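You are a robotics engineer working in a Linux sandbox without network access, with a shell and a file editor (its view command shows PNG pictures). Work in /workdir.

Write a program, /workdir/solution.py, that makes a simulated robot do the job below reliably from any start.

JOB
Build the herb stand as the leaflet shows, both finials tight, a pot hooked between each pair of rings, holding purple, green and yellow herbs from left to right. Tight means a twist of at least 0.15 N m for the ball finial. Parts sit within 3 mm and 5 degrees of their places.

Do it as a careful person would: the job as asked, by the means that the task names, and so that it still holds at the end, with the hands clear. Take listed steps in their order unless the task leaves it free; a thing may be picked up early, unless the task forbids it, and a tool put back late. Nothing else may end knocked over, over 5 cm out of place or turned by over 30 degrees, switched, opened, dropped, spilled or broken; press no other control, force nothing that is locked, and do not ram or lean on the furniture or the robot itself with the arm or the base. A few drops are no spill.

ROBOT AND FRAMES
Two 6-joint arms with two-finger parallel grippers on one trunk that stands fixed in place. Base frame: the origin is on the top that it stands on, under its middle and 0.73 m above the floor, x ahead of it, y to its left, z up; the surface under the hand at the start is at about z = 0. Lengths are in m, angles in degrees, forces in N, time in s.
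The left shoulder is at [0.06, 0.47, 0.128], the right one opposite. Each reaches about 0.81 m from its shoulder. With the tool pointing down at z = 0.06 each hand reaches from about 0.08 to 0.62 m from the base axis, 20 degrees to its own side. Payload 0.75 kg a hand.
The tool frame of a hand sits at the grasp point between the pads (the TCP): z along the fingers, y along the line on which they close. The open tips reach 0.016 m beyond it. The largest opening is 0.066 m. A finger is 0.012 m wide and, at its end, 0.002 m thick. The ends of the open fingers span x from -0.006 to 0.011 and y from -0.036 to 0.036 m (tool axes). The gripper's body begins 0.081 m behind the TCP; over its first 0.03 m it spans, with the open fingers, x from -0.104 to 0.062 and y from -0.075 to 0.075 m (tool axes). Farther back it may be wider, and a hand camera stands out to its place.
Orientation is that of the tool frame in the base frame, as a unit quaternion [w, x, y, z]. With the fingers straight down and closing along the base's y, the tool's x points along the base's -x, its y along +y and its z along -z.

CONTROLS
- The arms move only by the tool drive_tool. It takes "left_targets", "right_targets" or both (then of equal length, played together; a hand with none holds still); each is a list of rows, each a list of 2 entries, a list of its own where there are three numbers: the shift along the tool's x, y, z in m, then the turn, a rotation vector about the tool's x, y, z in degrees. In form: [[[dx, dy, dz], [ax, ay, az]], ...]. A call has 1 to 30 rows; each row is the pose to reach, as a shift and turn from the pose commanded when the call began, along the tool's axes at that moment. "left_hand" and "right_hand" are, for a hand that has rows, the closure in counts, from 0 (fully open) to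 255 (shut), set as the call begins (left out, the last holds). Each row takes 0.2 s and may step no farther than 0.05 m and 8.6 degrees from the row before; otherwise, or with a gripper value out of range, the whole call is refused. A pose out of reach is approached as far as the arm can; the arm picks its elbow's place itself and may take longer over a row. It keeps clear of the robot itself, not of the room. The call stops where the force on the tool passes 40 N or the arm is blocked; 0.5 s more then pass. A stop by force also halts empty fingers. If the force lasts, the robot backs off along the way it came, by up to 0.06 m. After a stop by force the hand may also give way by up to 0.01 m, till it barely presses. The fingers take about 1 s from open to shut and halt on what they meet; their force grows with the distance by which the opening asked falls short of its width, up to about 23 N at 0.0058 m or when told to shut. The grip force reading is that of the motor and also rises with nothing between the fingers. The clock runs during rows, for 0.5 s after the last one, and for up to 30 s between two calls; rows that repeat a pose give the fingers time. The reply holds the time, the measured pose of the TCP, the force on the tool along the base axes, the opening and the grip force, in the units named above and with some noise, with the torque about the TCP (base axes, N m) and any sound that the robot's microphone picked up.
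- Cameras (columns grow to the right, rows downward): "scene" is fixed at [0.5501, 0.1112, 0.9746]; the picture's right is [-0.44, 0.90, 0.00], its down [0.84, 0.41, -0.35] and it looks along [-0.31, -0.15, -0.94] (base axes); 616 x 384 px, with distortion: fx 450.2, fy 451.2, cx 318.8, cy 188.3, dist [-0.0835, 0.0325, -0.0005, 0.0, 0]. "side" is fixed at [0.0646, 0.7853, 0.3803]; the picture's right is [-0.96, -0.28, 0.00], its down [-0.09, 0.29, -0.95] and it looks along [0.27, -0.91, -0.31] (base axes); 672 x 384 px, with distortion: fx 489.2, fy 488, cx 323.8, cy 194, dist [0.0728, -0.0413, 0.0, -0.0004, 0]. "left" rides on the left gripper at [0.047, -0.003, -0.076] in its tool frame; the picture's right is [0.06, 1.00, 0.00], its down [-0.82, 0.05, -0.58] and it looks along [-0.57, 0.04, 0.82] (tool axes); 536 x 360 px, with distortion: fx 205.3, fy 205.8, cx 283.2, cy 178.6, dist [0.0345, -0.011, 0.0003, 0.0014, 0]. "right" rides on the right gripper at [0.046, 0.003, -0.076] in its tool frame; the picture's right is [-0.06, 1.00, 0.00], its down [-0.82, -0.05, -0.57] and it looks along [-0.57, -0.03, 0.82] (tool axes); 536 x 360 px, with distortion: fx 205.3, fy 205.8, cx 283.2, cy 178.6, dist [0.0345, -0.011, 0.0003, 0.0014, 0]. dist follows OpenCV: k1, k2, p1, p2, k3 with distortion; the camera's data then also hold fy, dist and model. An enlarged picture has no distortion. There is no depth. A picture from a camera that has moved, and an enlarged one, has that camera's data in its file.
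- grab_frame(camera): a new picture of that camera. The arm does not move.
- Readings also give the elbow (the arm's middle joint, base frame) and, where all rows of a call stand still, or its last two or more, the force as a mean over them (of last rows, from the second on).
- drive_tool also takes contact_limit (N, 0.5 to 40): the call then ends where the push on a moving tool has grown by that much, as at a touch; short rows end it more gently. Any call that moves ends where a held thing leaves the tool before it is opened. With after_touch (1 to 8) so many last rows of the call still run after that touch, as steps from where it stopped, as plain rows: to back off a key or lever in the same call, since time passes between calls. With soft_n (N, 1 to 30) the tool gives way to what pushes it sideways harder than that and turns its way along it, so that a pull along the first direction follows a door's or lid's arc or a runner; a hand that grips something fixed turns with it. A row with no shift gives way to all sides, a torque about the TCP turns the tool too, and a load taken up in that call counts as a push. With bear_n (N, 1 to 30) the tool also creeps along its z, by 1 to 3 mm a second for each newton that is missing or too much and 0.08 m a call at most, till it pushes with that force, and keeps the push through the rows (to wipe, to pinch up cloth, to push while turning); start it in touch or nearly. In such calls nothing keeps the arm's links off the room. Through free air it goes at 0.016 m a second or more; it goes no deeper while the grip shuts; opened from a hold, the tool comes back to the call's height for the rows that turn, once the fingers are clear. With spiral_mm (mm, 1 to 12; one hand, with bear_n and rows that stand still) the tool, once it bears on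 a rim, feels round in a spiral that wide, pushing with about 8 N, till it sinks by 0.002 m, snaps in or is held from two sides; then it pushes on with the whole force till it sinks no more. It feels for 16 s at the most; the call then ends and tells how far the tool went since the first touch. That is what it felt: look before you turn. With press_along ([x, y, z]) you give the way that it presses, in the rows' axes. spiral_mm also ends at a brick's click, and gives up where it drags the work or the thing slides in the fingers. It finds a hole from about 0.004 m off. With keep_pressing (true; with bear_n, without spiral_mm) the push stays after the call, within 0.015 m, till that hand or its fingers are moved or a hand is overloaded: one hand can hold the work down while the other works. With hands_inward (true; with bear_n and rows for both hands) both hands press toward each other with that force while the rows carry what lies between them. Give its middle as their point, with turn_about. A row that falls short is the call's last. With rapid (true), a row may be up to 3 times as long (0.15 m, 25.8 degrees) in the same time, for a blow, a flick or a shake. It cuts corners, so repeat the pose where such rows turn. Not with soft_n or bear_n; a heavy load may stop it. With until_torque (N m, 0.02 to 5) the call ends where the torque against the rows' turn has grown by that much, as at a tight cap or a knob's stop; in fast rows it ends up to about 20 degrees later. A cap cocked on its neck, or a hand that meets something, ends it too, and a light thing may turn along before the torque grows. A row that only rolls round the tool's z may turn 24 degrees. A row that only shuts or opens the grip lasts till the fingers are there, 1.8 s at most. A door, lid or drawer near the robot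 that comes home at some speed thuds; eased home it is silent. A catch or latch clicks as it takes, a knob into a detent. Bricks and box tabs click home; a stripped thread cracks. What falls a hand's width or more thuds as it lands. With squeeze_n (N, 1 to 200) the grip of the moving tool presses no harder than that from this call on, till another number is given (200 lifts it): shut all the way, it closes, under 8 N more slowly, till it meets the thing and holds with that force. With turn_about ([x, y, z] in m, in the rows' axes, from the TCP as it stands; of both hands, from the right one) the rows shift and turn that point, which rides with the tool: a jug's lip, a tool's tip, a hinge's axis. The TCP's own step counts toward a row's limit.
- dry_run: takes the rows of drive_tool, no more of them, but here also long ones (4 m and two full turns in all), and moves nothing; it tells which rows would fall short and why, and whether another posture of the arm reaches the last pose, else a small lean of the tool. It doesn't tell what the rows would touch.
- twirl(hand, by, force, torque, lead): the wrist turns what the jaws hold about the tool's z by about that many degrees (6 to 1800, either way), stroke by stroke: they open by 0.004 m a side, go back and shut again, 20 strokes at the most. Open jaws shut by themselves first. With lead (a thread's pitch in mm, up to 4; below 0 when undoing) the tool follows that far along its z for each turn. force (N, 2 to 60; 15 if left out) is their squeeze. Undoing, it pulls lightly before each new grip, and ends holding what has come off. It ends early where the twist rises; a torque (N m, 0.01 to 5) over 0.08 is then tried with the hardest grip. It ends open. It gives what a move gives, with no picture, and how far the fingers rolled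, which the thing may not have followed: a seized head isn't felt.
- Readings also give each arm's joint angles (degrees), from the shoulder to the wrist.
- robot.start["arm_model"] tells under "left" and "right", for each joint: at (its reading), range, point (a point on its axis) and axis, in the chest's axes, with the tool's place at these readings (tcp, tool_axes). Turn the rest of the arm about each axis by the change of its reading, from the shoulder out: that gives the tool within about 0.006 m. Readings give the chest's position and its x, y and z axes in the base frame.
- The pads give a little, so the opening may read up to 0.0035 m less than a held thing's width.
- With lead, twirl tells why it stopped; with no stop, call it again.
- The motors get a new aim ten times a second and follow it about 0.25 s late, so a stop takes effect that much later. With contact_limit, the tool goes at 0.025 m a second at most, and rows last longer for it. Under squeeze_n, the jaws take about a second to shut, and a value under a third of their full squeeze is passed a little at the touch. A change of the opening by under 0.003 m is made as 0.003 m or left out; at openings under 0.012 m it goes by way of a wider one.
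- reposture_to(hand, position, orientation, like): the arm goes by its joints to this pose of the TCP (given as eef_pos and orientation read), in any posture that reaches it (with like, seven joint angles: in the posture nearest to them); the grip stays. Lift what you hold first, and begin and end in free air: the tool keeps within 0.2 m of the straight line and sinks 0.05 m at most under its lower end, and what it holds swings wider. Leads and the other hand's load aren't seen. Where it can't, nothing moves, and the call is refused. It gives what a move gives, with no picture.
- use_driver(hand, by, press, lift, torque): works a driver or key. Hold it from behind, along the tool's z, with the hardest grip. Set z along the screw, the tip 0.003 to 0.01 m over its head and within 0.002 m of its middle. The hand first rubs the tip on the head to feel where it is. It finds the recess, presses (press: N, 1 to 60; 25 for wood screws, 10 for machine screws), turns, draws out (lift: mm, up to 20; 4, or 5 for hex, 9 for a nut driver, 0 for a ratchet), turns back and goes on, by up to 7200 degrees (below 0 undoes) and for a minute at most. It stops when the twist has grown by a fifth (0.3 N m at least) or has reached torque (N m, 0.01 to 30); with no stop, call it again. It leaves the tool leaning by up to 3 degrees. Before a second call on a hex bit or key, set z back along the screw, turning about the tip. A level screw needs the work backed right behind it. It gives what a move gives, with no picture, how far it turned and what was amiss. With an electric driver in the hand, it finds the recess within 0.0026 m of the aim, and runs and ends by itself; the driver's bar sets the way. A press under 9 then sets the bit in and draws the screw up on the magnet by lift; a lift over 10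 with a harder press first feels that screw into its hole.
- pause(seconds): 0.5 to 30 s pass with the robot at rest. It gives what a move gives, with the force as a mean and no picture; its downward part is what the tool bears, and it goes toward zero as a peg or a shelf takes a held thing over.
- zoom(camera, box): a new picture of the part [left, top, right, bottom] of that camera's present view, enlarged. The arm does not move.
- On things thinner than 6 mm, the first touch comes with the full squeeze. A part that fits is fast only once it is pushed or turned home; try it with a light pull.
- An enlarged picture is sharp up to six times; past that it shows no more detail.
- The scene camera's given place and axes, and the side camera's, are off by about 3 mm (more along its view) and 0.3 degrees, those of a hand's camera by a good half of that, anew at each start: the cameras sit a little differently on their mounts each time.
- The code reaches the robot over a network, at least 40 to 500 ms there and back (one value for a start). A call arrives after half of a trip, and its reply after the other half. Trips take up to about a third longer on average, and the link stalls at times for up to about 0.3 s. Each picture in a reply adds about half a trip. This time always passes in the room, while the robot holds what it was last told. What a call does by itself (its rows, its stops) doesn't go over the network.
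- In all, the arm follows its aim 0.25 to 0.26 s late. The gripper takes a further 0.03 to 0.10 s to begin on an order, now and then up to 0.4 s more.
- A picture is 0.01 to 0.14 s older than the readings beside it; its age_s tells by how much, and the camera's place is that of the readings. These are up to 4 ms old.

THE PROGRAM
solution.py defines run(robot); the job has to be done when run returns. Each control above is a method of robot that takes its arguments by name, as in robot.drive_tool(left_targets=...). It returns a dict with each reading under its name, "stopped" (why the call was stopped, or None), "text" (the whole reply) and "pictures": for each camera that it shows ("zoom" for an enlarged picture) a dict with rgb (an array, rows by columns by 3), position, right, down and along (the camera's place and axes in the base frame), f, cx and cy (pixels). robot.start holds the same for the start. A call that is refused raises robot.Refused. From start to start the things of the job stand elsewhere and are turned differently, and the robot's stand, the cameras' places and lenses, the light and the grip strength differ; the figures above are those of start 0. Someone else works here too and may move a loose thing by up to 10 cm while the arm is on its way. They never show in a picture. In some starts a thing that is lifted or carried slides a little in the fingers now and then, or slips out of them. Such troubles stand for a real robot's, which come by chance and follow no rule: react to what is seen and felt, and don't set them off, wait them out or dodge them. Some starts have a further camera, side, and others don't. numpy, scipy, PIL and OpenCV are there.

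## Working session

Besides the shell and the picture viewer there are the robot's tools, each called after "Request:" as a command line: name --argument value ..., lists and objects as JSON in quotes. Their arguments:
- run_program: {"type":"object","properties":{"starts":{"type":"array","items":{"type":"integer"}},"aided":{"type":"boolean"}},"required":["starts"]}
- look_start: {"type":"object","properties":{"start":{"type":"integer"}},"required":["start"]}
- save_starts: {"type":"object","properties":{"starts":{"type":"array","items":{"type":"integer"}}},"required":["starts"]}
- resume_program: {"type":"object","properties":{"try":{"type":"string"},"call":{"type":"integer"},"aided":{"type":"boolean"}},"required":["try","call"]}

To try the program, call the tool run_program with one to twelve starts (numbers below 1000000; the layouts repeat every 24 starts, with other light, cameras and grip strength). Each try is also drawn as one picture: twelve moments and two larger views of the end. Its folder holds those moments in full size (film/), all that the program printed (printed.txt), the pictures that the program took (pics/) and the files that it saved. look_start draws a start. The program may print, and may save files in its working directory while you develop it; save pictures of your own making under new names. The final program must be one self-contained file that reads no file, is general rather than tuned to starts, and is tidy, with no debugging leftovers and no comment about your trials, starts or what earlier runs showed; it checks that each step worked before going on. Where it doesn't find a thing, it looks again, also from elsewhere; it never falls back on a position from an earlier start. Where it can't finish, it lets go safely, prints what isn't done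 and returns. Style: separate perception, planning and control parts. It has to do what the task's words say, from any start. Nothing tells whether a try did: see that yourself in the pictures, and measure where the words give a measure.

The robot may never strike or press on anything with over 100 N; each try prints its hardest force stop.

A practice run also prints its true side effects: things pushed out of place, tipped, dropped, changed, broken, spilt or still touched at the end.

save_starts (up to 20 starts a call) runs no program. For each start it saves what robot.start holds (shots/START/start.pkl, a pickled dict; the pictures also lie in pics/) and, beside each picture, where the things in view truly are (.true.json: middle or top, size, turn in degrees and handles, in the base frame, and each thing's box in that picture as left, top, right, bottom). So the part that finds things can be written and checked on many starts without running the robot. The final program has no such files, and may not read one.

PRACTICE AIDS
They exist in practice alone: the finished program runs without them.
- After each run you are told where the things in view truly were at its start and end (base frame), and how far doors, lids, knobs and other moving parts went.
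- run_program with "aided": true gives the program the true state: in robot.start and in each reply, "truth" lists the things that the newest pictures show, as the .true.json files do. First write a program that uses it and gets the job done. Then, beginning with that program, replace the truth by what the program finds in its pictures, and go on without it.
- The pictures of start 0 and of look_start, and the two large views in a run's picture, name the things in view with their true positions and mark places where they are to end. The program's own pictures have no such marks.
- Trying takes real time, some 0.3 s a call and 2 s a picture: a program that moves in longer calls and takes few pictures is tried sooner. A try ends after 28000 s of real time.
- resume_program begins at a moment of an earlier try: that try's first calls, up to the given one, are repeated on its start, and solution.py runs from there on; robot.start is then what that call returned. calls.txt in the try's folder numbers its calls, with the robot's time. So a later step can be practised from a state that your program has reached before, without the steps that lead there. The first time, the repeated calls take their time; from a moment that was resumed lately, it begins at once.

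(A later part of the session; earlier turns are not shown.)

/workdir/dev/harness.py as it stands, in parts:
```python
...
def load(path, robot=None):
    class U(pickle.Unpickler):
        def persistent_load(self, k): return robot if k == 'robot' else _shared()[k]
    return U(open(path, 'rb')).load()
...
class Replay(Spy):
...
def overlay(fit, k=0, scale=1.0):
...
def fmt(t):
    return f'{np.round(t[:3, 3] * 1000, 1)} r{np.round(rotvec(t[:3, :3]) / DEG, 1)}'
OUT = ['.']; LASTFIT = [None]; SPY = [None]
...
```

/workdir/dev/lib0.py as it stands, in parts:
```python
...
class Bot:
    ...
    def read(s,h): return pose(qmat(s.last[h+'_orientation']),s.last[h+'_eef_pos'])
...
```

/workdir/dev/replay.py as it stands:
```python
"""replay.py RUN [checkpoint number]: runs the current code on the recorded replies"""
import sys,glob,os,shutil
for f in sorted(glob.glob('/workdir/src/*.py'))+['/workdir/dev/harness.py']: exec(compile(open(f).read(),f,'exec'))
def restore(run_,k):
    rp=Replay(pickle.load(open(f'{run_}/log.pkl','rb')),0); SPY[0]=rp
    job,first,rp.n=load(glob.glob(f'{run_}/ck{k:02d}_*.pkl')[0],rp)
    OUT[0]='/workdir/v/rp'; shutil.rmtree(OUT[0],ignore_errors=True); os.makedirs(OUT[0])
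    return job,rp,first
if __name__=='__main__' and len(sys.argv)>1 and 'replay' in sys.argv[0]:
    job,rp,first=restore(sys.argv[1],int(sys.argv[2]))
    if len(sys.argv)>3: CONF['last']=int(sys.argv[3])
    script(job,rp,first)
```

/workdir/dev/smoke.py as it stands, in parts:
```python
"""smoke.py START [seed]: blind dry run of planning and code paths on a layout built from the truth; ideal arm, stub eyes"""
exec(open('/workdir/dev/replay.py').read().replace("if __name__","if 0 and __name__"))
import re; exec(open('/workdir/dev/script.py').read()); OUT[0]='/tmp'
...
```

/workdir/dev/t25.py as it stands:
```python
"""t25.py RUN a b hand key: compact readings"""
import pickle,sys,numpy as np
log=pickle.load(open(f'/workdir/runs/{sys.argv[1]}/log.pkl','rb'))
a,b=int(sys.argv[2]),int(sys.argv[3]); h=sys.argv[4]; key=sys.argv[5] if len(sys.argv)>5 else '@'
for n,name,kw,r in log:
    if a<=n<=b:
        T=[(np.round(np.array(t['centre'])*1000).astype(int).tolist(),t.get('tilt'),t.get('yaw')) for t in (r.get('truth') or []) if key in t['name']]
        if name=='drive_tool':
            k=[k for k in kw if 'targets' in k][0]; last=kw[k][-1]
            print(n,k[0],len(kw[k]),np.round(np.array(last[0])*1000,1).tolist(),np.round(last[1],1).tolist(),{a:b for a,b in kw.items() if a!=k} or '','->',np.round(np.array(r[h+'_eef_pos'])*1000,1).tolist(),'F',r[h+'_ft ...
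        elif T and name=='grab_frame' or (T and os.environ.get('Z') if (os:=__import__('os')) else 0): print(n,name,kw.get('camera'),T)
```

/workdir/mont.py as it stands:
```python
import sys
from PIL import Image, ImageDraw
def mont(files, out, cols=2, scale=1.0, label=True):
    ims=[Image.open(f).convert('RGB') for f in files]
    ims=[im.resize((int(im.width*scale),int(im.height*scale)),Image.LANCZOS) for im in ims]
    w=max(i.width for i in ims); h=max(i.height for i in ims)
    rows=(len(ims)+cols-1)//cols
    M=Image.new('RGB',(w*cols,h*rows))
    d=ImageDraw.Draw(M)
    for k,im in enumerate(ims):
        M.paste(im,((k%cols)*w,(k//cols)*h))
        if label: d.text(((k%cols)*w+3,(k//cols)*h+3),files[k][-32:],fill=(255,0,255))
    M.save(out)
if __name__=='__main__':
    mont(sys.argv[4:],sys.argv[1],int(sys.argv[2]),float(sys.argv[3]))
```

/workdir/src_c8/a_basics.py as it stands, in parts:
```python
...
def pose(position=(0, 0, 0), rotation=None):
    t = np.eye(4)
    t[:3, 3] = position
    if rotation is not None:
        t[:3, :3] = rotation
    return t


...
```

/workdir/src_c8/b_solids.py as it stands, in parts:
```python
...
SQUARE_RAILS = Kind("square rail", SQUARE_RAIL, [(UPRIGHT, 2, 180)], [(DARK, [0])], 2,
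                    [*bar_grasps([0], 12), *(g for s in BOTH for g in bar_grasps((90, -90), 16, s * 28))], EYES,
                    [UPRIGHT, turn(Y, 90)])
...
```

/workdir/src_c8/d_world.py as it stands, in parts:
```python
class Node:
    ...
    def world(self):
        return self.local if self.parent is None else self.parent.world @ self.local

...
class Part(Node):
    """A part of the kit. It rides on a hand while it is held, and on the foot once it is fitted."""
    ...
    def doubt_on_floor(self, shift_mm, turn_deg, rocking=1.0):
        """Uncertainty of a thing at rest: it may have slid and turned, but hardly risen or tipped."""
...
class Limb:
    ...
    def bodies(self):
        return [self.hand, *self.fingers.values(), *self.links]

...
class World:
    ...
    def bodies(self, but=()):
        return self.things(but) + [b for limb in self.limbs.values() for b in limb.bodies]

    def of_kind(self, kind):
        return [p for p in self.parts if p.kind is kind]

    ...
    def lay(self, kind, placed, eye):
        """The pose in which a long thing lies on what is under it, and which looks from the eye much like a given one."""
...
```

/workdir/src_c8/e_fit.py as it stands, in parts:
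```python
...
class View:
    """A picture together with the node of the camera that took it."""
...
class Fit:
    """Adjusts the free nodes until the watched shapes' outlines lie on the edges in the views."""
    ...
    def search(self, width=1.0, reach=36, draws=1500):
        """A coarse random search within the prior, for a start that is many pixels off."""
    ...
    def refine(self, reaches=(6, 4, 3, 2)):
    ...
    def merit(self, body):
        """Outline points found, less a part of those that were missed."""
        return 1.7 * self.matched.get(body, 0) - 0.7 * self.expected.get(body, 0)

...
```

```bash
cd /workdir; ls runs/029_start48/pics | grep png | tr '\n' ' ' | cut -c1-500; echo; ls runs/029_start25/pics | grep png | head -30 | tr '\n' ' '; head -12 runs/029_start48/dev.txt | cut -c1-140; sed -n 1,45p src/e_fit.py
```

```text
000_left.png 000_right.png 000_scene.png 000_side.png 004_scene.png 005_scene.png 007_left.png 008_zoom.png 009_zoom.png 012_left.png 013_zoom.png 017_right.png 018_zoom.png 020_right.png 023_scene.png 024_zoom.png 025_zoom.png 027_zoom.png 029_zoom.png 030_zoom.png 031_zoom.png 032_zoom.png 034_zoom.png 035_zoom.png 036_zoom.png 037_zoom.png 038_zoom.png 040_zoom.png 041_zoom.png 042_zoom.png 043_zoom.png 044_zoom.png 045_zoom.png 046_zoom.png 047_zoom.png 048_zoom.png 049_zoom.png 050_zoom.png

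000_left.png 000_right.png 000_scene.png 000_side.png 004_scene.png 005_scene.png 007_left.png 008_zoom.png 009_zoom.png 010_zoom.png 013_left.png 014_zoom.png 018_right.png 020_right.png 023_scene.png 024_zoom.png 025_zoom.png 027_zoom.png 029_zoom.png 031_zoom.png 033_zoom.png 035_zoom.png 037_zoom.png 039_zoom.png 040_zoom.png 042_zoom.png 043_zoom.png 044_zoom.png 046_zoom.png 047_zoom.png    [6] look l d11.5/3.54 marks 0.91
   [10] look l d1.1/0.15 marks 0.86
   [11] presence post 0.4470588235294118
   [14] look r d2.2/2.82 marks 0.93
   [17] look r d1.4/0.17 marks 0.85
   [20] recognise round rail 0.97 [153.  19.  24.] tilt 11 head 0
   [21] recognise square rail 0.81 [210.  20.  24.] tilt 93 head -176
   [22] recognise pot 0.88 [366. 325.  48.] tilt 2 head 20
   [23] recognise pot 0.86 [256. 341.  48.] tilt 1 head 0
   [24] recognise pot 0.12 [287. 341.  39.] tilt 74 head 9
   [25] recognise pot 0.92 [212. 245.  48.] tilt 1 head -0
   [26] recognise herb 0.94 [ 139. -239.   60.] tilt 0 head 0
# ======================================================================================
# Perception: pictures, and fitting the outlines of known shapes to them
# ======================================================================================

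TONE_COLOURS = np.array([[32, 30, 30], [140, 82, 55], [185, 182, 180], [200, 165, 112], [140, 138, 140], [175, 125, 45],
                         [190, 190, 192], [110, 110, 112], [70, 52, 40], [70, 75, 50], [190, 187, 185],
                         [150, 140, 135], [0, 0, 0]], float)
EDGE_NOISE = 0.7
ROUGHNESS = np.where(np.arange(UNKNOWN + 1) == LEAF, 2.0, 0.1) * MM


def contrast_tables():
    """For each tone against each other: the step in log colour, its direction, and whether it may go either way."""
    step = np.log(TONE_COLOURS[None] + 14) - np.log(TONE_COLOURS[:, None] + 14)
    size, way, either = np.linalg.norm(step, axis=2), unit(step), np.zeros(step.shape[:2], bool)
    for bright, other in itertools.product((STEEL, RIM), (WHITE, STEEL, HOLLOW, PAPER, PALE)):
        if (bright, other) != (RIM, HOLLOW):
            for pair in ((bright, other), (other, bright)):
                either[pair], size[pair], way[pair] = True, 0.6, unit([1, 1, 1])
    size[UNKNOWN] = size[:, UNKNOWN] = size[[BROWN, WHITE, PINE, BRASS], PALE] = size[STEEL, STEEL] = 0
    size[PAPER, [PALE, WHITE]] = 0
    size[np.ix_([BLACK, CLAY, LEAF], [BLACK, CLAY, LEAF])] = 0
    return size, way, either


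CONTRAST, CONTRAST_WAY, EITHER_WAY = contrast_tables()


class View:
    """A picture together with the node of the camera that took it."""

    def __init__(self, picture, camera):
        self.rgb = np.asarray(picture["rgb"], np.float32)
        self.camera = camera
        self.f = np.array([picture["f"], picture.get("fy", picture["f"])], float)
        self.centre = np.array([picture["cx"], picture["cy"]], float)
        self.dist = np.array(picture.get("dist", np.zeros(5)), float)
        self.size = np.array(self.rgb.shape[1::-1], float)
        self.smooth = cv2.GaussianBlur(self.rgb, (0, 0), 0.6)

    def project(self, points):
        """Pixels of points in the world, and their depths."""
        p = apply(inverse(self.camera.world), points)
        depth = p[..., 2]
        xy = np.clip(p[..., :2] / np.maximum(depth, 1e-4)[..., None], -1.9, 1.9)
```

```bash
cd /workdir; cat > dev/t43.py <<'EOF'
exec(open('/workdir/dev/replay.py').read().replace("if __name__","if 0 and __name__"))
from PIL import Image
def picview(run,name,cam):
    d=json.load(open(f'{run}/pics/{name}.json')); d['rgb']=np.array(Image.open(f'{run}/pics/{name}.png').convert('RGB')); return View(d,cam)
if 't43' in sys.argv[0]:
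    run='runs/029_start48'; SPY[0]=Replay([],0); OUT[0]='/tmp'
    job,_,_=load(glob.glob(f'{run}/ck01_*')[0],None); w=job.world
    v=picview(run,'025_zoom',job.eyes.whole['scene'].camera); p=w.of_kind(SQUARE_RAILS)[0]; w.parts.remove(p)
    for lk in p.kind.likenesses:
      for along in (-.004,0,.004):
        g=w.lay(p.kind,p.local@lk@pose(Y*along),v.camera.world[:3,3])
        q=Part(p.kind,g); q.doubt_on_floor(4,3,rocking=2); f=Fit([v],w.bodies()+[q],[q],[q]).search(draws=600).refine((5,3,2))
        print(fmt(g),'->',fmt(q.local),f.matched[q],f.expected[q],round(f.merit(q)))
EOF
python3 dev/t43.py
```

```text
[209.7  15.7  24.3] r[-0.2 93.4  0.1] -> [209.6  19.6  24.3] r[-0.2 94.9  0.1] 234 279 203
[209.7  19.7  24.3] r[-0.2 93.4  0.1] -> [209.6  16.   24.2] r[-0.6 95.  -0.4] 234 278 203
[209.6  23.7  24.3] r[-0.2 93.4  0.1] -> [209.6  19.6  24.4] r[-0.3 94.9  0. ] 237 278 208
[209.5  15.5  25.4] r[   0.3 -176.6    0. ] -> [210.9  20.2  25.4] r[   0.4 -178.8   -0.4] 247 316 199
[209.5  19.5  25.4] r[   0.3 -176.6    0. ] -> [210.8  20.2  25.4] r[   0.4 -178.7   -0.4] 245 311 199
[209.5  23.5  25.4] r[   0.3 -176.6    0. ] -> [210.8  20.2  25.4] r[   0.4 -178.7   -0.4] 246 312 200
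```

```bash
cd /workdir; cat >> dev/t43.py <<'EOF'
    im=overlay(f,0,2.0); cv2.imwrite('v/m.png',np.hstack([im[30:250,180:460],im[530:750,820:1100]])[...,::-1].repeat(2,0).repeat(2,1))
EOF
rm -f v/m.png; python3 dev/t43.py >/dev/null; sed -n 72,149p src/e_fit.py
```

```text
class Outline:
    """Points on the outlines that a view should show, with the contrast expected at each."""

    def __init__(self, view, bodies, watched, spacing=4.0, most=260):
        self.view = view
        eye = view.camera.world[:3, 3]
        found = [self._silhouette(body, eye, spacing, most) for body in watched]
        self.bodies = list(watched)
        self.owner = np.concatenate([np.full(len(f[0]), k) for k, f in enumerate(found)])
        self.points, self.outward, self.tone = (np.concatenate(a) for a in zip(*found))
        world, outward = self._world()
        reach = np.linalg.norm(world - eye, axis=1)
        step = outward * (reach * 1.5 / view.f[0])[:, None]
        n = len(world)
        rays = unit(np.concatenate([world - 0.25 * step, world + step, world + 2.2 * step]) - eye)
        depth, tone = cast(eye, rays, bodies)
        beyond = tone[n:2 * n]
        keep = (depth[:n] > reach - 0.006) & (tone[:n] == self.tone) & (depth[n:2 * n] > reach - 0.004)
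        keep &= (beyond == tone[2 * n:]) & (CONTRAST[self.tone, beyond] > 0)
        self.beyond, self.slop = beyond, np.hypot(1, ROUGHNESS[self.tone] * view.f[0] / reach / EDGE_NOISE)
        self._select(keep)

    def _select(self, keep):
        for name in ("owner", "points", "outward", "tone", "beyond", "slop"):
            setattr(self, name, getattr(self, name)[keep])

    def _silhouette(self, body, eye, spacing, most):
        shape, world = body.shape, body.world
        o = apply(inverse(world), eye)
        front = shape.planes[:, :3] @ o + shape.planes[:, 3] > 0
        edges = np.flatnonzero((front[shape.edge_faces[:, 0]] != front[shape.edge_faces[:, 1]]) & shape.edge_shown)
        a, b = shape.edge_ends[edges, 0], shape.edge_ends[edges, 1]
        near = np.maximum(np.minimum(np.linalg.norm(a - o, axis=1), np.linalg.norm(b - o, axis=1)), 0.05)
        near = np.minimum(near, np.maximum(np.linalg.norm((a + b) / 2 - o, axis=1), 0.05))
        count = np.linalg.norm(np.cross(b - a, unit((a + b) / 2 - o)), axis=1) / near * self.view.f[0] / spacing
        total = np.concatenate([[0], np.cumsum(np.minimum(count, 600))])
        marks = np.arange(0.5, total[-1])
        k = np.searchsorted(total, marks) - 1
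        share = (marks - total[k]) / (total[k + 1] - total[k])
        points = a[k] + (b - a)[k] * share[:, None]
        pixels, depth = self.view.project(apply(world, points))
        seen = np.flatnonzero((depth > 0.02) & self.view.inside(pixels, 3))
        seen = seen[np.linspace(0, len(seen) - 1, min(len(seen), most * shape.richness)).astype(int)]
        k, points = k[seen], points[seen]
        solid = shape.edge_solid[edges[k]]
        outward = unit(np.cross(a[k] - o, b[k] - o))
        outward *= np.sign(np.sum(outward * (points - shape.centres[solid]), 1))[:, None]
        return points, outward, shape.tones[solid]

    def _world(self):
        points, outward = np.zeros_like(self.points), np.zeros_like(self.points)
        for k, body in enumerate(self.bodies):
            mine, world = self.owner == k, body.world
            points[mine] = apply(world, self.points[mine])
            outward[mine] = self.outward[mine] @ world[:3, :3].T
        return points, outward

    def linearise(self, free):
        """Pixels, normals, and how each point moves along its normal with each free node's twist.

        A normal is one pixel long, or longer where the outline is rough.
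        """
        world, outward = self._world()
        pixels, depth = self.view.project(world)
        eps = 1e-5
        flow = np.stack([(self.view.project(world + eps * axis)[0] - pixels) / eps for axis in np.eye(3)], -1)
        along = np.cross(outward, world - self.view.camera.world[:3, 3])
        tangent = unit(np.einsum("nij,nj->ni", flow, along))
        normal = np.c_[tangent[:, 1], -tangent[:, 0]]
        normal *= np.sign(np.einsum("ni,nij,nj->n", normal, flow, outward))[:, None]
        gain = np.einsum("ni,nij->nj", normal, flow)
        jacobian = np.zeros((len(world), 6 * len(free)))
        carriers = self.view.camera.chain()
        for k, node in enumerate(free):
            moves = np.array([float(node in b.chain()) for b in self.bodies]) - float(node in carriers)
            t = node.world
            block = np.c_[gain @ t[:3, :3], np.cross(world - t[:3, 3], gain) @ t[:3, :3]]
```

View /workdir/v/m.png

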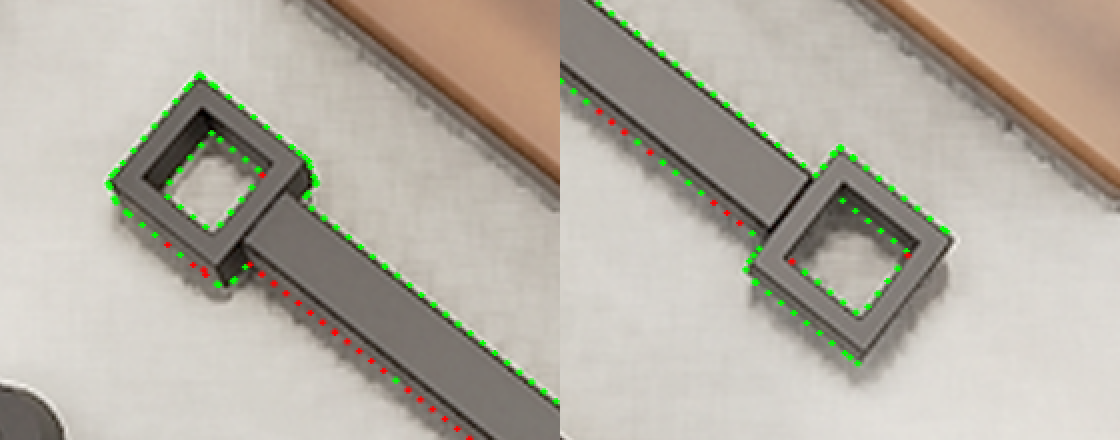

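```bash
cd /workdir; grep -a "recognise pot\|^ROUTE pot\|^pot:\|CONFIRM\|^SEARCH" runs/029_start55/dev.txt | sed -n 6,40p | cut -c1-150; ls runs/029_start55/ov | awk -F_ '$1>740 && $1<960' | grep -v look | tr '\n' ' '
```

```text
ROUTE pot at [375. 316.  48.] tilt 1 spare 1.0: ('left', 48, 0.1, 'direct')
pot: the pot has left the left hand
SEARCH [748] {'pot': 1}
   [750] recognise pot 0.40 [ 192. -289.   49.] tilt 0 head 130 E(108.7 -145.5 27.1 t0/83)
   [751] recognise pot 0.20 [  82. -144.   31.] tilt 74 head -59 E(-0.3 -0.3 8.9 t74/83)
   [752] recognise pot 0.40 [  71. -121.   16.] tilt 82 head 157 E(-11.1 22.6 -6.2 t82/83)
   [753] recognise pot 0.44 [  75. -124.   36.] tilt 81 head -32 E(-6.8 20.5 14.2 t81/83)
   [754] recognise pot 0.43 [ 108. -146.   36.] tilt 82 head -128 E(26.0 -1.6 14.2 t82/83)
   [755] recognise pot 0.40 [  79. -123.   35.] tilt 82 head -6 E(-3.7 20.7 12.8 t82/83)
   [756] recognise pot 0.40 [  72. -124.   36.] tilt 81 head -121 E(-9.8 19.9 14.3 t81/83)
   [757] recognise pot 0.34 [ 113. -152.   22.] tilt 82 head 4 E(30.5 -7.8 0.1 t82/83)
   [759] recognise pot 0.35 [286. 398.  41.] tilt 1 head -79 E(24.3 61.5 -8.2 t1/0)
   [760] recognise pot 0.28 [  62. -159.   17.] tilt 83 head 117 E(-20.0 -14.4 -5.3 t83/83)
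   [761] recognise pot 0.23 [  67. -183.   22.] tilt 82 head -76 E(-15.8 -38.7 0.0 t82/83)
   [762] recognise pot 0.32 [  74. -148.   39.] tilt 73 head -166 E(-7.9 -3.6 17.1 t73/83)
   [763] recognise pot 0.42 [  68. -146.   17.] tilt 82 head -159 E(-14.6 -2.2 -5.0 t82/83)
   [764] recognise pot 0.15 [152. -35.  49.] tilt 1 head -1 E(69.7 108.9 27.1 t1/83)
   [765] recognise pot 0.05 [ 287. -197.   30.] tilt 82 head 111 E(204.0 -53.3 7.8 t82/83)
   [766] recognise pot 0.48 [  82. -142.   22.] tilt 83 head 2 E(-0.3 2.0 -0.4 t83/83)
   [768] recognise pot 0.40 [ 192. -288.   49.] tilt 0 head 130 E(109.5 -144.9 27.0 t0/83)
   [769] recognise pot 0.37 [  74. -152.   16.] tilt 82 head 158 E(-8.4 -7.9 -6.2 t82/83)
   [770] recognise pot 0.39 [  79. -123.   35.] tilt 82 head -7 E(-3.4 20.6 12.9 t82/83)
   [771] recognise pot 0.42 [  75. -123.   36.] tilt 81 head -32 E(-6.8 20.6 14.2 t81/83)
   [772] recognise pot 0.43 [  79. -123.   35.] tilt 82 head -6 E(-3.7 20.7 12.9 t82/83)
   [773] recognise pot 0.43 [ 108. -145.   36.] tilt 82 head -127 E(26.1 -1.5 14.1 t82/83)
   [774] recognise pot 0.41 [  79. -124.   35.] tilt 82 head -7 E(-3.4 20.5 12.8 t82/83)
   [775] recognise pot 0.35 [ 207. -292.   49.] tilt 0 head 43 E(124.2 -148.4 27.0 t0/83)
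   [779] recognise pot 0.19 [562. 192.  31.] tilt 73 head -179 E(253.0 85.9 -103.1 t73/1)
   [780] recognise pot 0.10 [378. 245.  49.] tilt 0 head 0 E(115.8 -92.5 -0.0 t0/0)
   [781] recognise pot 0.23 [214. 355.  39.] tilt 75 head 90 E(-47.7 18.7 -10.0 t75/0)
   [782] recognise pot 0.18 [307. 201.  50.] tilt 82 head -136 E(-1.8 96.7 -83.9 t82/1)
   [783] recognise pot 0.07 [332. 219.  39.] tilt 74 head 25 E(70.4 -117.9 -10.1 t74/0)
   [784] recognise pot 0.15 [531. 200.  41.] tilt 0 head 5 E(221.6 94.5 -93.0 t0/1)
   [788] recognise pot 0.14 [597. 195.  41.] tilt 0 head 2 E(288.2 89.3 -93.0 t0/1)
   [789] recognise pot 0.15 [402. 227.  30.] tilt 82 head 4 E(140.3 -110.1 -18.9 t82/0)
750_rec0.jpg 751_rec0.jpg 752_rec0.jpg 753_rec0.jpg 754_rec0.jpg 755_rec0.jpg 756_rec0.jpg 757_rec0.jpg 759_rec0.jpg 760_rec0.jpg 761_rec0.jpg 762_rec0.jpg 763_rec0.jpg 764_rec0.jpg 765_rec0.jpg 766_rec0.jpg 768_rec0.jpg 769_rec0.jpg 770_rec0.jpg 771_rec0.jpg 772_rec0.jpg 773_rec0.jpg 774_rec0.jpg 775_rec0.jpg 779_rec0.jpg 780_rec0.jpg 781_rec0.jpg 782_rec0.jpg 783_rec0.jpg 784_rec0.jpg 788_rec0.jpg 789_rec0.jpg 790_rec0.jpg 791_rec0.jpg 792_rec0.jpg 793_rec0.jpg 794_rec0.jpg 795_rec0.jpg 799_rec0.jpg 800_rec0.jpg 801_rec0.jpg 802_rec0.jpg 803_rec0.jpg 804_rec0.jpg 805_rec0.jpg 806_rec0.jpg 810_rec0.jpg 811_rec0.jpg 812_rec0.jpg 813_rec0.jpg 814_rec0.jpg 815_rec0.jpg 816_rec0.jpg 817_rec0.jpg 822_rec0.jpg 823_rec0.jpg 824_rec0.jpg 825_rec0.jpg 826_rec0.jpg 827_rec0.jpg 828_rec0.jpg 829_rec0.jpg 833_rec0.jpg 834_rec0.jpg 835_rec0.jpg 836_rec0.jpg 837_rec0.jpg 838_rec0.jpg 839_rec0.jpg 840_rec0.jpg 844_rec0.jpg 845_rec0.jpg 846_rec0.jpg 847_rec0.jpg 848_rec0.jpg 849_rec0.jpg 850_rec0.jpg 851_rec0.jpg 855_rec0.jpg 856_rec0.jpg 903_rec0.jpg 904_rec0.jpg 905_rec0.jpg 906_rec0.jpg 907_rec0.jpg 908_rec0.jpg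 909_rec0.jpg 910_rec0.jpg 912_rec0.jpg 913_rec0.jpg 914_rec0.jpg 915_rec0.jpg 916_rec0.jpg 917_rec0.jpg 918_rec0.jpg 919_rec0.jpg 921_rec0.jpg 922_rec0.jpg 923_rec0.jpg 924_rec0.jpg 925_rec0.jpg 926_rec0.jpg 927_rec0.jpg 928_rec0.jpg 932_rec0.jpg 933_rec0.jpg 934_rec0.jpg 935_rec0.jpg 936_rec0.jpg 937_rec0.jpg 938_rec0.jpg 942_rec0.jpg 943_rec0.jpg 944_rec0.jpg 945_rec0.jpg 949_rec0.jpg 950_rec0.jpg 951_rec0.jpg 952_rec0.jpg 953_rec0.jpg 954_rec0.jpg 955_rec0.jpg 959_rec0.jpg 
```

```bash
cd /workdir; for r in 27 30; do grep -a -B6 "something holds" runs/029_start$r/dev.txt | cut -c1-160; done; grep -a -B6 -A3 "is not to be seen in the left" runs/029_start32/dev.txt | head -12 | cut -c1-160
```

```text
   sink 8.0 went 12.7 F [3.2, 6.5, 1.2]
   [260] missed post: 1.00/1
   [260] look r d0.4/0.12 l d0.2/0.09 marks 0.93 | square rail 0.89/810 d0.1/0.1 E(-0.4 -0.2 -0.8 t1/1) | post 0.92/149 d0.2/0.1 | post UNSEEN
   gate True [ -8.45 -11.06]
   [266] missed post: 1.00/1
   [266] look r d0.2/0.06 l d0.3/0.04 marks 0.93 | square rail 0.89/806 d0.1/0.0 E(0.5 -0.4 0.1 t1/1) | post 0.93/149 d0.1/0.0 | post UNSEEN
square rail: something holds the right hand back
   [898] look l d0.7/0.06 marks 0.99 | pot 0.96/79 d0.3/0.3 E(-0.5 0.4 -0.1 t0/0)
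   settle 0.2/3.8 -> 0.70/0.4 in 1
   gripped 3.7 27.4
   [902] look l d0.5/0.08 marks 1.00 | pot 0.90/62 d0.7/1.2 E(-0.9 0.3 0.7 t1/0)
   watcher True [ -98. -172.  106.]
   [908] look l d0.4/0.23 r d1.9/0.41 marks 0.94 | pot 0.86/303 d1.4/2.6 E(-0.9 0.2 0.4 t2/2) | round rail 0.88/254 d0.3/0.1
pot: something holds the left hand back
   [761] look l d0.6/0.09 marks 0.87 | pot 0.92/63 d0.7/0.7 E(-3.6 -5.5 -1.1 t1/0)
   watcher True [  -6. -245.  129.]
   [767] missed pot: 0.42/253
   [767] look l d1.2/0.21 r d2.5/0.30 marks 0.88 | pot UNSEEN E(1.9 -4.9 -0.1 t1/1) | round rail 0.91/303 d0.8/0.3
   [771] missed pot: 0.58/243
   [771] look l d0.5/0.06 r d0.7/0.07 marks 0.90 | pot UNSEEN E(2.0 -4.6 -0.8 t1/1) | round rail 0.91/310 d0.1/0.1
pot: the pot is not to be seen in the left hand
   [775] foot [-0.5  1.1  0. ] r[-0.   0.  -0.3] scene says [-0.9  0.9  0. ] r[-0.   0.  -0.1] 1.00
ROUTE pot held [337. 481. 285.] tilt 7 spare 1.0: ('left', 72, 2.0, 'direct')
   watcher True [  -4. -245.  130.]
   [786] missed pot: 0.55/262
   [786] look l d0.9/0.25 r d0.8/0.14 marks 0.90 | pot UNSEEN E(1.4 -5.2 0.1 t1/2) | round rail 0.88/322 d0.3/0.1
```

```bash
cd /workdir; rm -f v/m.png; python3 mont.py v/m.png 3 0.75 runs/029_start55/ov/{751,753,766,856}_rec0.jpg runs/029_start32/ov/771_miss1.jpg runs/029_start32/ov/771_miss2.jpg; python3 dev/t25.py 029_start30 912 922 left "zz" | cut -c1-150;  python3 dev/t25.py 029_start27 270 284 right "zz" | cut -c1-150
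```

```text
912 l 5 [0.6, 0.4, -2.6] [0.2, 0.3, -0.1]  -> [227.5, -102.6, 159.9] F [5.0, -14.0, 1.8] T [0.12, 0.03, 0.0] gap 0.0035 q6 133.3 
913 l 5 [1.3, -0.1, -4.6] [0.3, 0.4, 0.0]  -> [227.2, -103.0, 163.4] F [4.0, -13.4, 1.9] T [0.14, -0.02, 0.04] gap 0.0035 q6 133.4 
914 l 5 [0.7, -0.0, -2.7] [-0.0, 0.0, 0.1]  -> [227.7, -102.5, 171.7] F [3.3, -10.2, 2.4] T [0.12, 0.02, -0.01] gap 0.0032 q6 133.4 
915 l 2 [-1.9, -0.9, 8.5] [-0.8, -1.1, -0.0]  -> [228.6, -102.0, 175.0] F [-2.7, 8.0, -3.1] T [-0.08, -0.01, -0.03] gap 0.0032 q6 133.5 
916 l 2 [0.5, -0.4, -0.9] [-0.2, -0.2, -0.0]  -> [228.7, -102.4, 174.9] F [-3.7, 8.3, -2.8] T [-0.11, -0.04, 0.01] gap 0.0032 q6 133.5 
917 l 28 [-485.0, 163.4, -253.1] [-12.1, -9.1, 59.5]  -> [331.1, 446.3, 291.9] F [4.2, -0.5, 1.0] T [-0.01, -0.03, -0.03] gap 0.0032 q6 5.7 
918 r 12 [111.0, -214.6, -92.2] [8.2, 22.3, 61.6] {'right_hand': 0} -> [330.5, 446.6, 291.5] F [3.8, -1.0, 0.9] T [0.0, -0.05, 0.01] gap 0.0032 q6 5.7
270 r 5 [1.1, 0.1, 3.8] [-0.1, 0.4, 0.1]  -> [337.6, -27.2, 177.9] F [3.4, 5.0, 1.5] T [-0.09, 0.1, 0.0] gap 0.0113 q6 -31.3 
271 r 5 [0.4, 0.2, 2.6] [-0.3, 0.3, -0.0]  -> [337.1, -27.8, 177.1] F [3.0, 4.4, 0.8] T [-0.15, 0.02, -0.01] gap 0.0113 q6 -31.5 
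272 r 5 [-0.1, -0.1, 2.2] [0.0, 0.0, 0.0]  -> [337.0, -28.1, 174.3] F [3.1, 4.7, 0.7] T [-0.15, 0.04, 0.04] gap 0.0113 q6 -31.5 
273 r 5 [-0.5, -0.2, 0.1] [0.0, 0.0, 0.1]  -> [337.2, -27.5, 176.7] F [2.7, 2.0, 1.1] T [-0.15, 0.02, 0.05] gap 0.0113 q6 -31.5 
274 r 5 [0.1, -0.0, 2.0] [0.0, 0.0, 0.0]  -> [337.7, -26.8, 175.5] F [1.9, 1.8, 1.9] T [-0.09, 0.03, 0.01] gap 0.0113 q6 -31.4 
275 r 5 [0.4, 0.2, 1.2] [-0.3, 0.3, 0.0]  -> [337.4, -27.0, 177.4] F [1.5, 1.2, 1.6] T [-0.16, 0.09, 0.03] gap 0.0113 q6 -31.4 
276 r 5 [0.5, 0.0, 2.3] [0.0, 0.0, 0.0]  -> [336.5, -28.4, 170.2] F [2.2, 4.2, 1.4] T [-0.16, 0.04, 0.05] gap 0.0113 q6 -31.4 
277 r 2 [-2.3, 0.2, -21.2] [0.7, -1.0, -0.1]  -> [336.1, -28.8, 177.6] F [0.6, 0.8, -4.8] T [0.05, -0.07, 0.01] gap 0.0113 q6 -31.4 
278 r 5 [-4.4, -0.6, -24.9] [-0.3, 0.6, 0.5]  -> [335.4, -30.0, 213.9] F [-3.9, -7.9, -5.1] T [0.09, -0.12, -0.02] gap 0.0113 q6 -30.6 
279 l 12 [92.3, 280.8, -70.6] [-4.2, 19.2, -29.0] {'left_hand': 0} -> [335.6, -29.7, 214.2] F [-3.8, -5.7, -3.9] T [0.09, -0.1, -0.01] gap 0.0113 q6 -
280 r 21 [413.2, -20.7, -150.6] [8.1, 8.1, 90.2]  -> [339.5, -458.5, 301.4] F [5.1, 0.1, 1.2] T [0.06, -0.14, 0.01] gap 0.0113 q6 5.5 
```

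View /workdir/v/m.png

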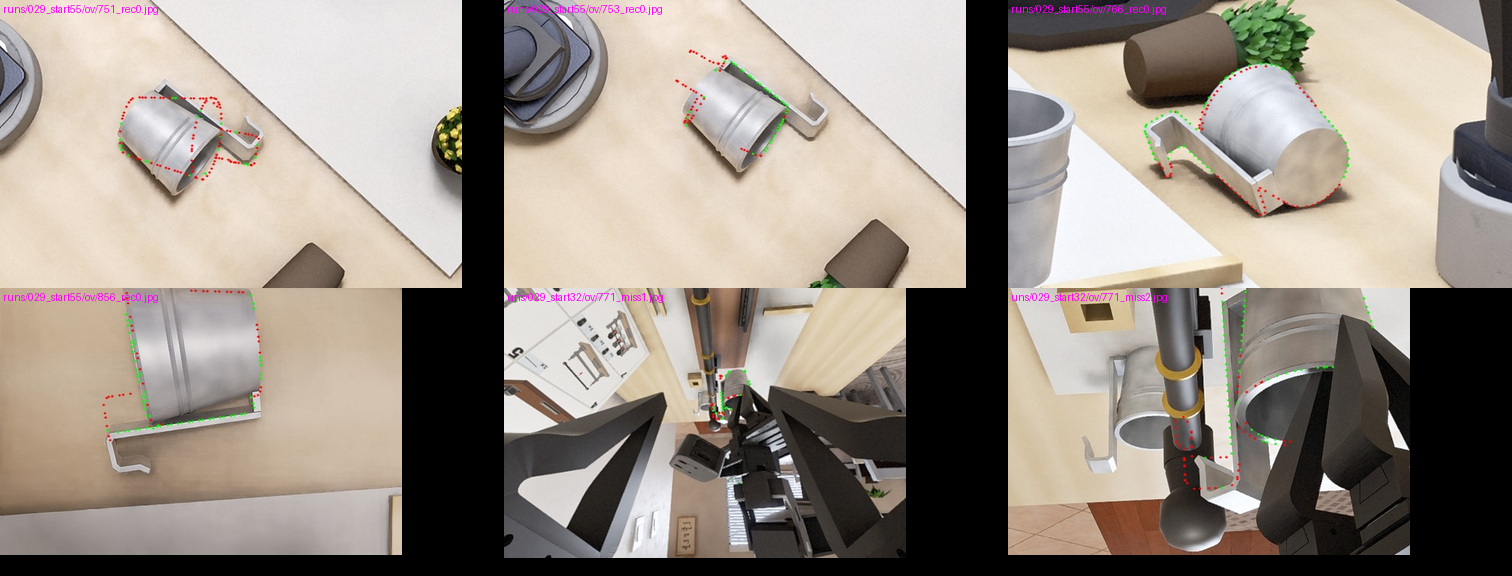

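```bash
cd /workdir; cat > dev/t44.py <<'EOF'
import pickle,sys,glob,numpy as np
for f in sorted(glob.glob('runs/0[12]*/log.pkl')):
    if f[5:8] in ('029',) and f[14:16] not in ('25','27','30','32','33'): continue
    try: log=pickle.load(open(f,'rb'))
    except Exception: continue
    last={}; prev=None
    for n,name,kw,r in log:
        if name!='drive_tool': continue
        for h in ('left','right'):
            if kw.get(h+'_hand')==255: last[h]=(n,r['t'],np.array(r[h+'_eef_pos']),r[h+'_finger_gap'])
            if h in last and r['stopped'] and 'left the tool' in r['stopped'] and h in r['stopped']:
                print(f[5:-8],n,'calls since',n-last[h][0],'dt %.1f'%(r['t']-last[h][1]),'moved',np.round((np.array(r[h+'_eef_pos'])-last[h][2])*1000),'gap0',last[h][3],r['stopped'][:18],'of',len(kw.get(h+'_targets',[])))
EOF
timeout 500 python3 dev/t44.py
```

```text
024_start7 242 calls since 3 dt 4.8 moved [ -3.   5. 190.] gap0 0.0115 stopped in row 7 ( of 16
025_start0 734 calls since 56 dt 67.2 moved [  8. 291.  96.] gap0 0.026 stopped in row 4 ( of 0
025_start0 734 calls since 28 dt 35.6 moved [ 36.  71. 173.] gap0 0.026 stopped in row 4 ( of 17
025_start10 553 calls since 22 dt 37.5 moved [ 19. -90. 175.] gap0 0.0257 stopped in row 9 ( of 9
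025_start9 511 calls since 23 dt 27.6 moved [ 42. -99. 172.] gap0 0.0258 stopped in row 7 ( of 8
025_start9 1203 calls since 1 dt 1.9 moved [-8. -4.  0.] gap0 0.0231 stopped in row 6 ( of 17
```

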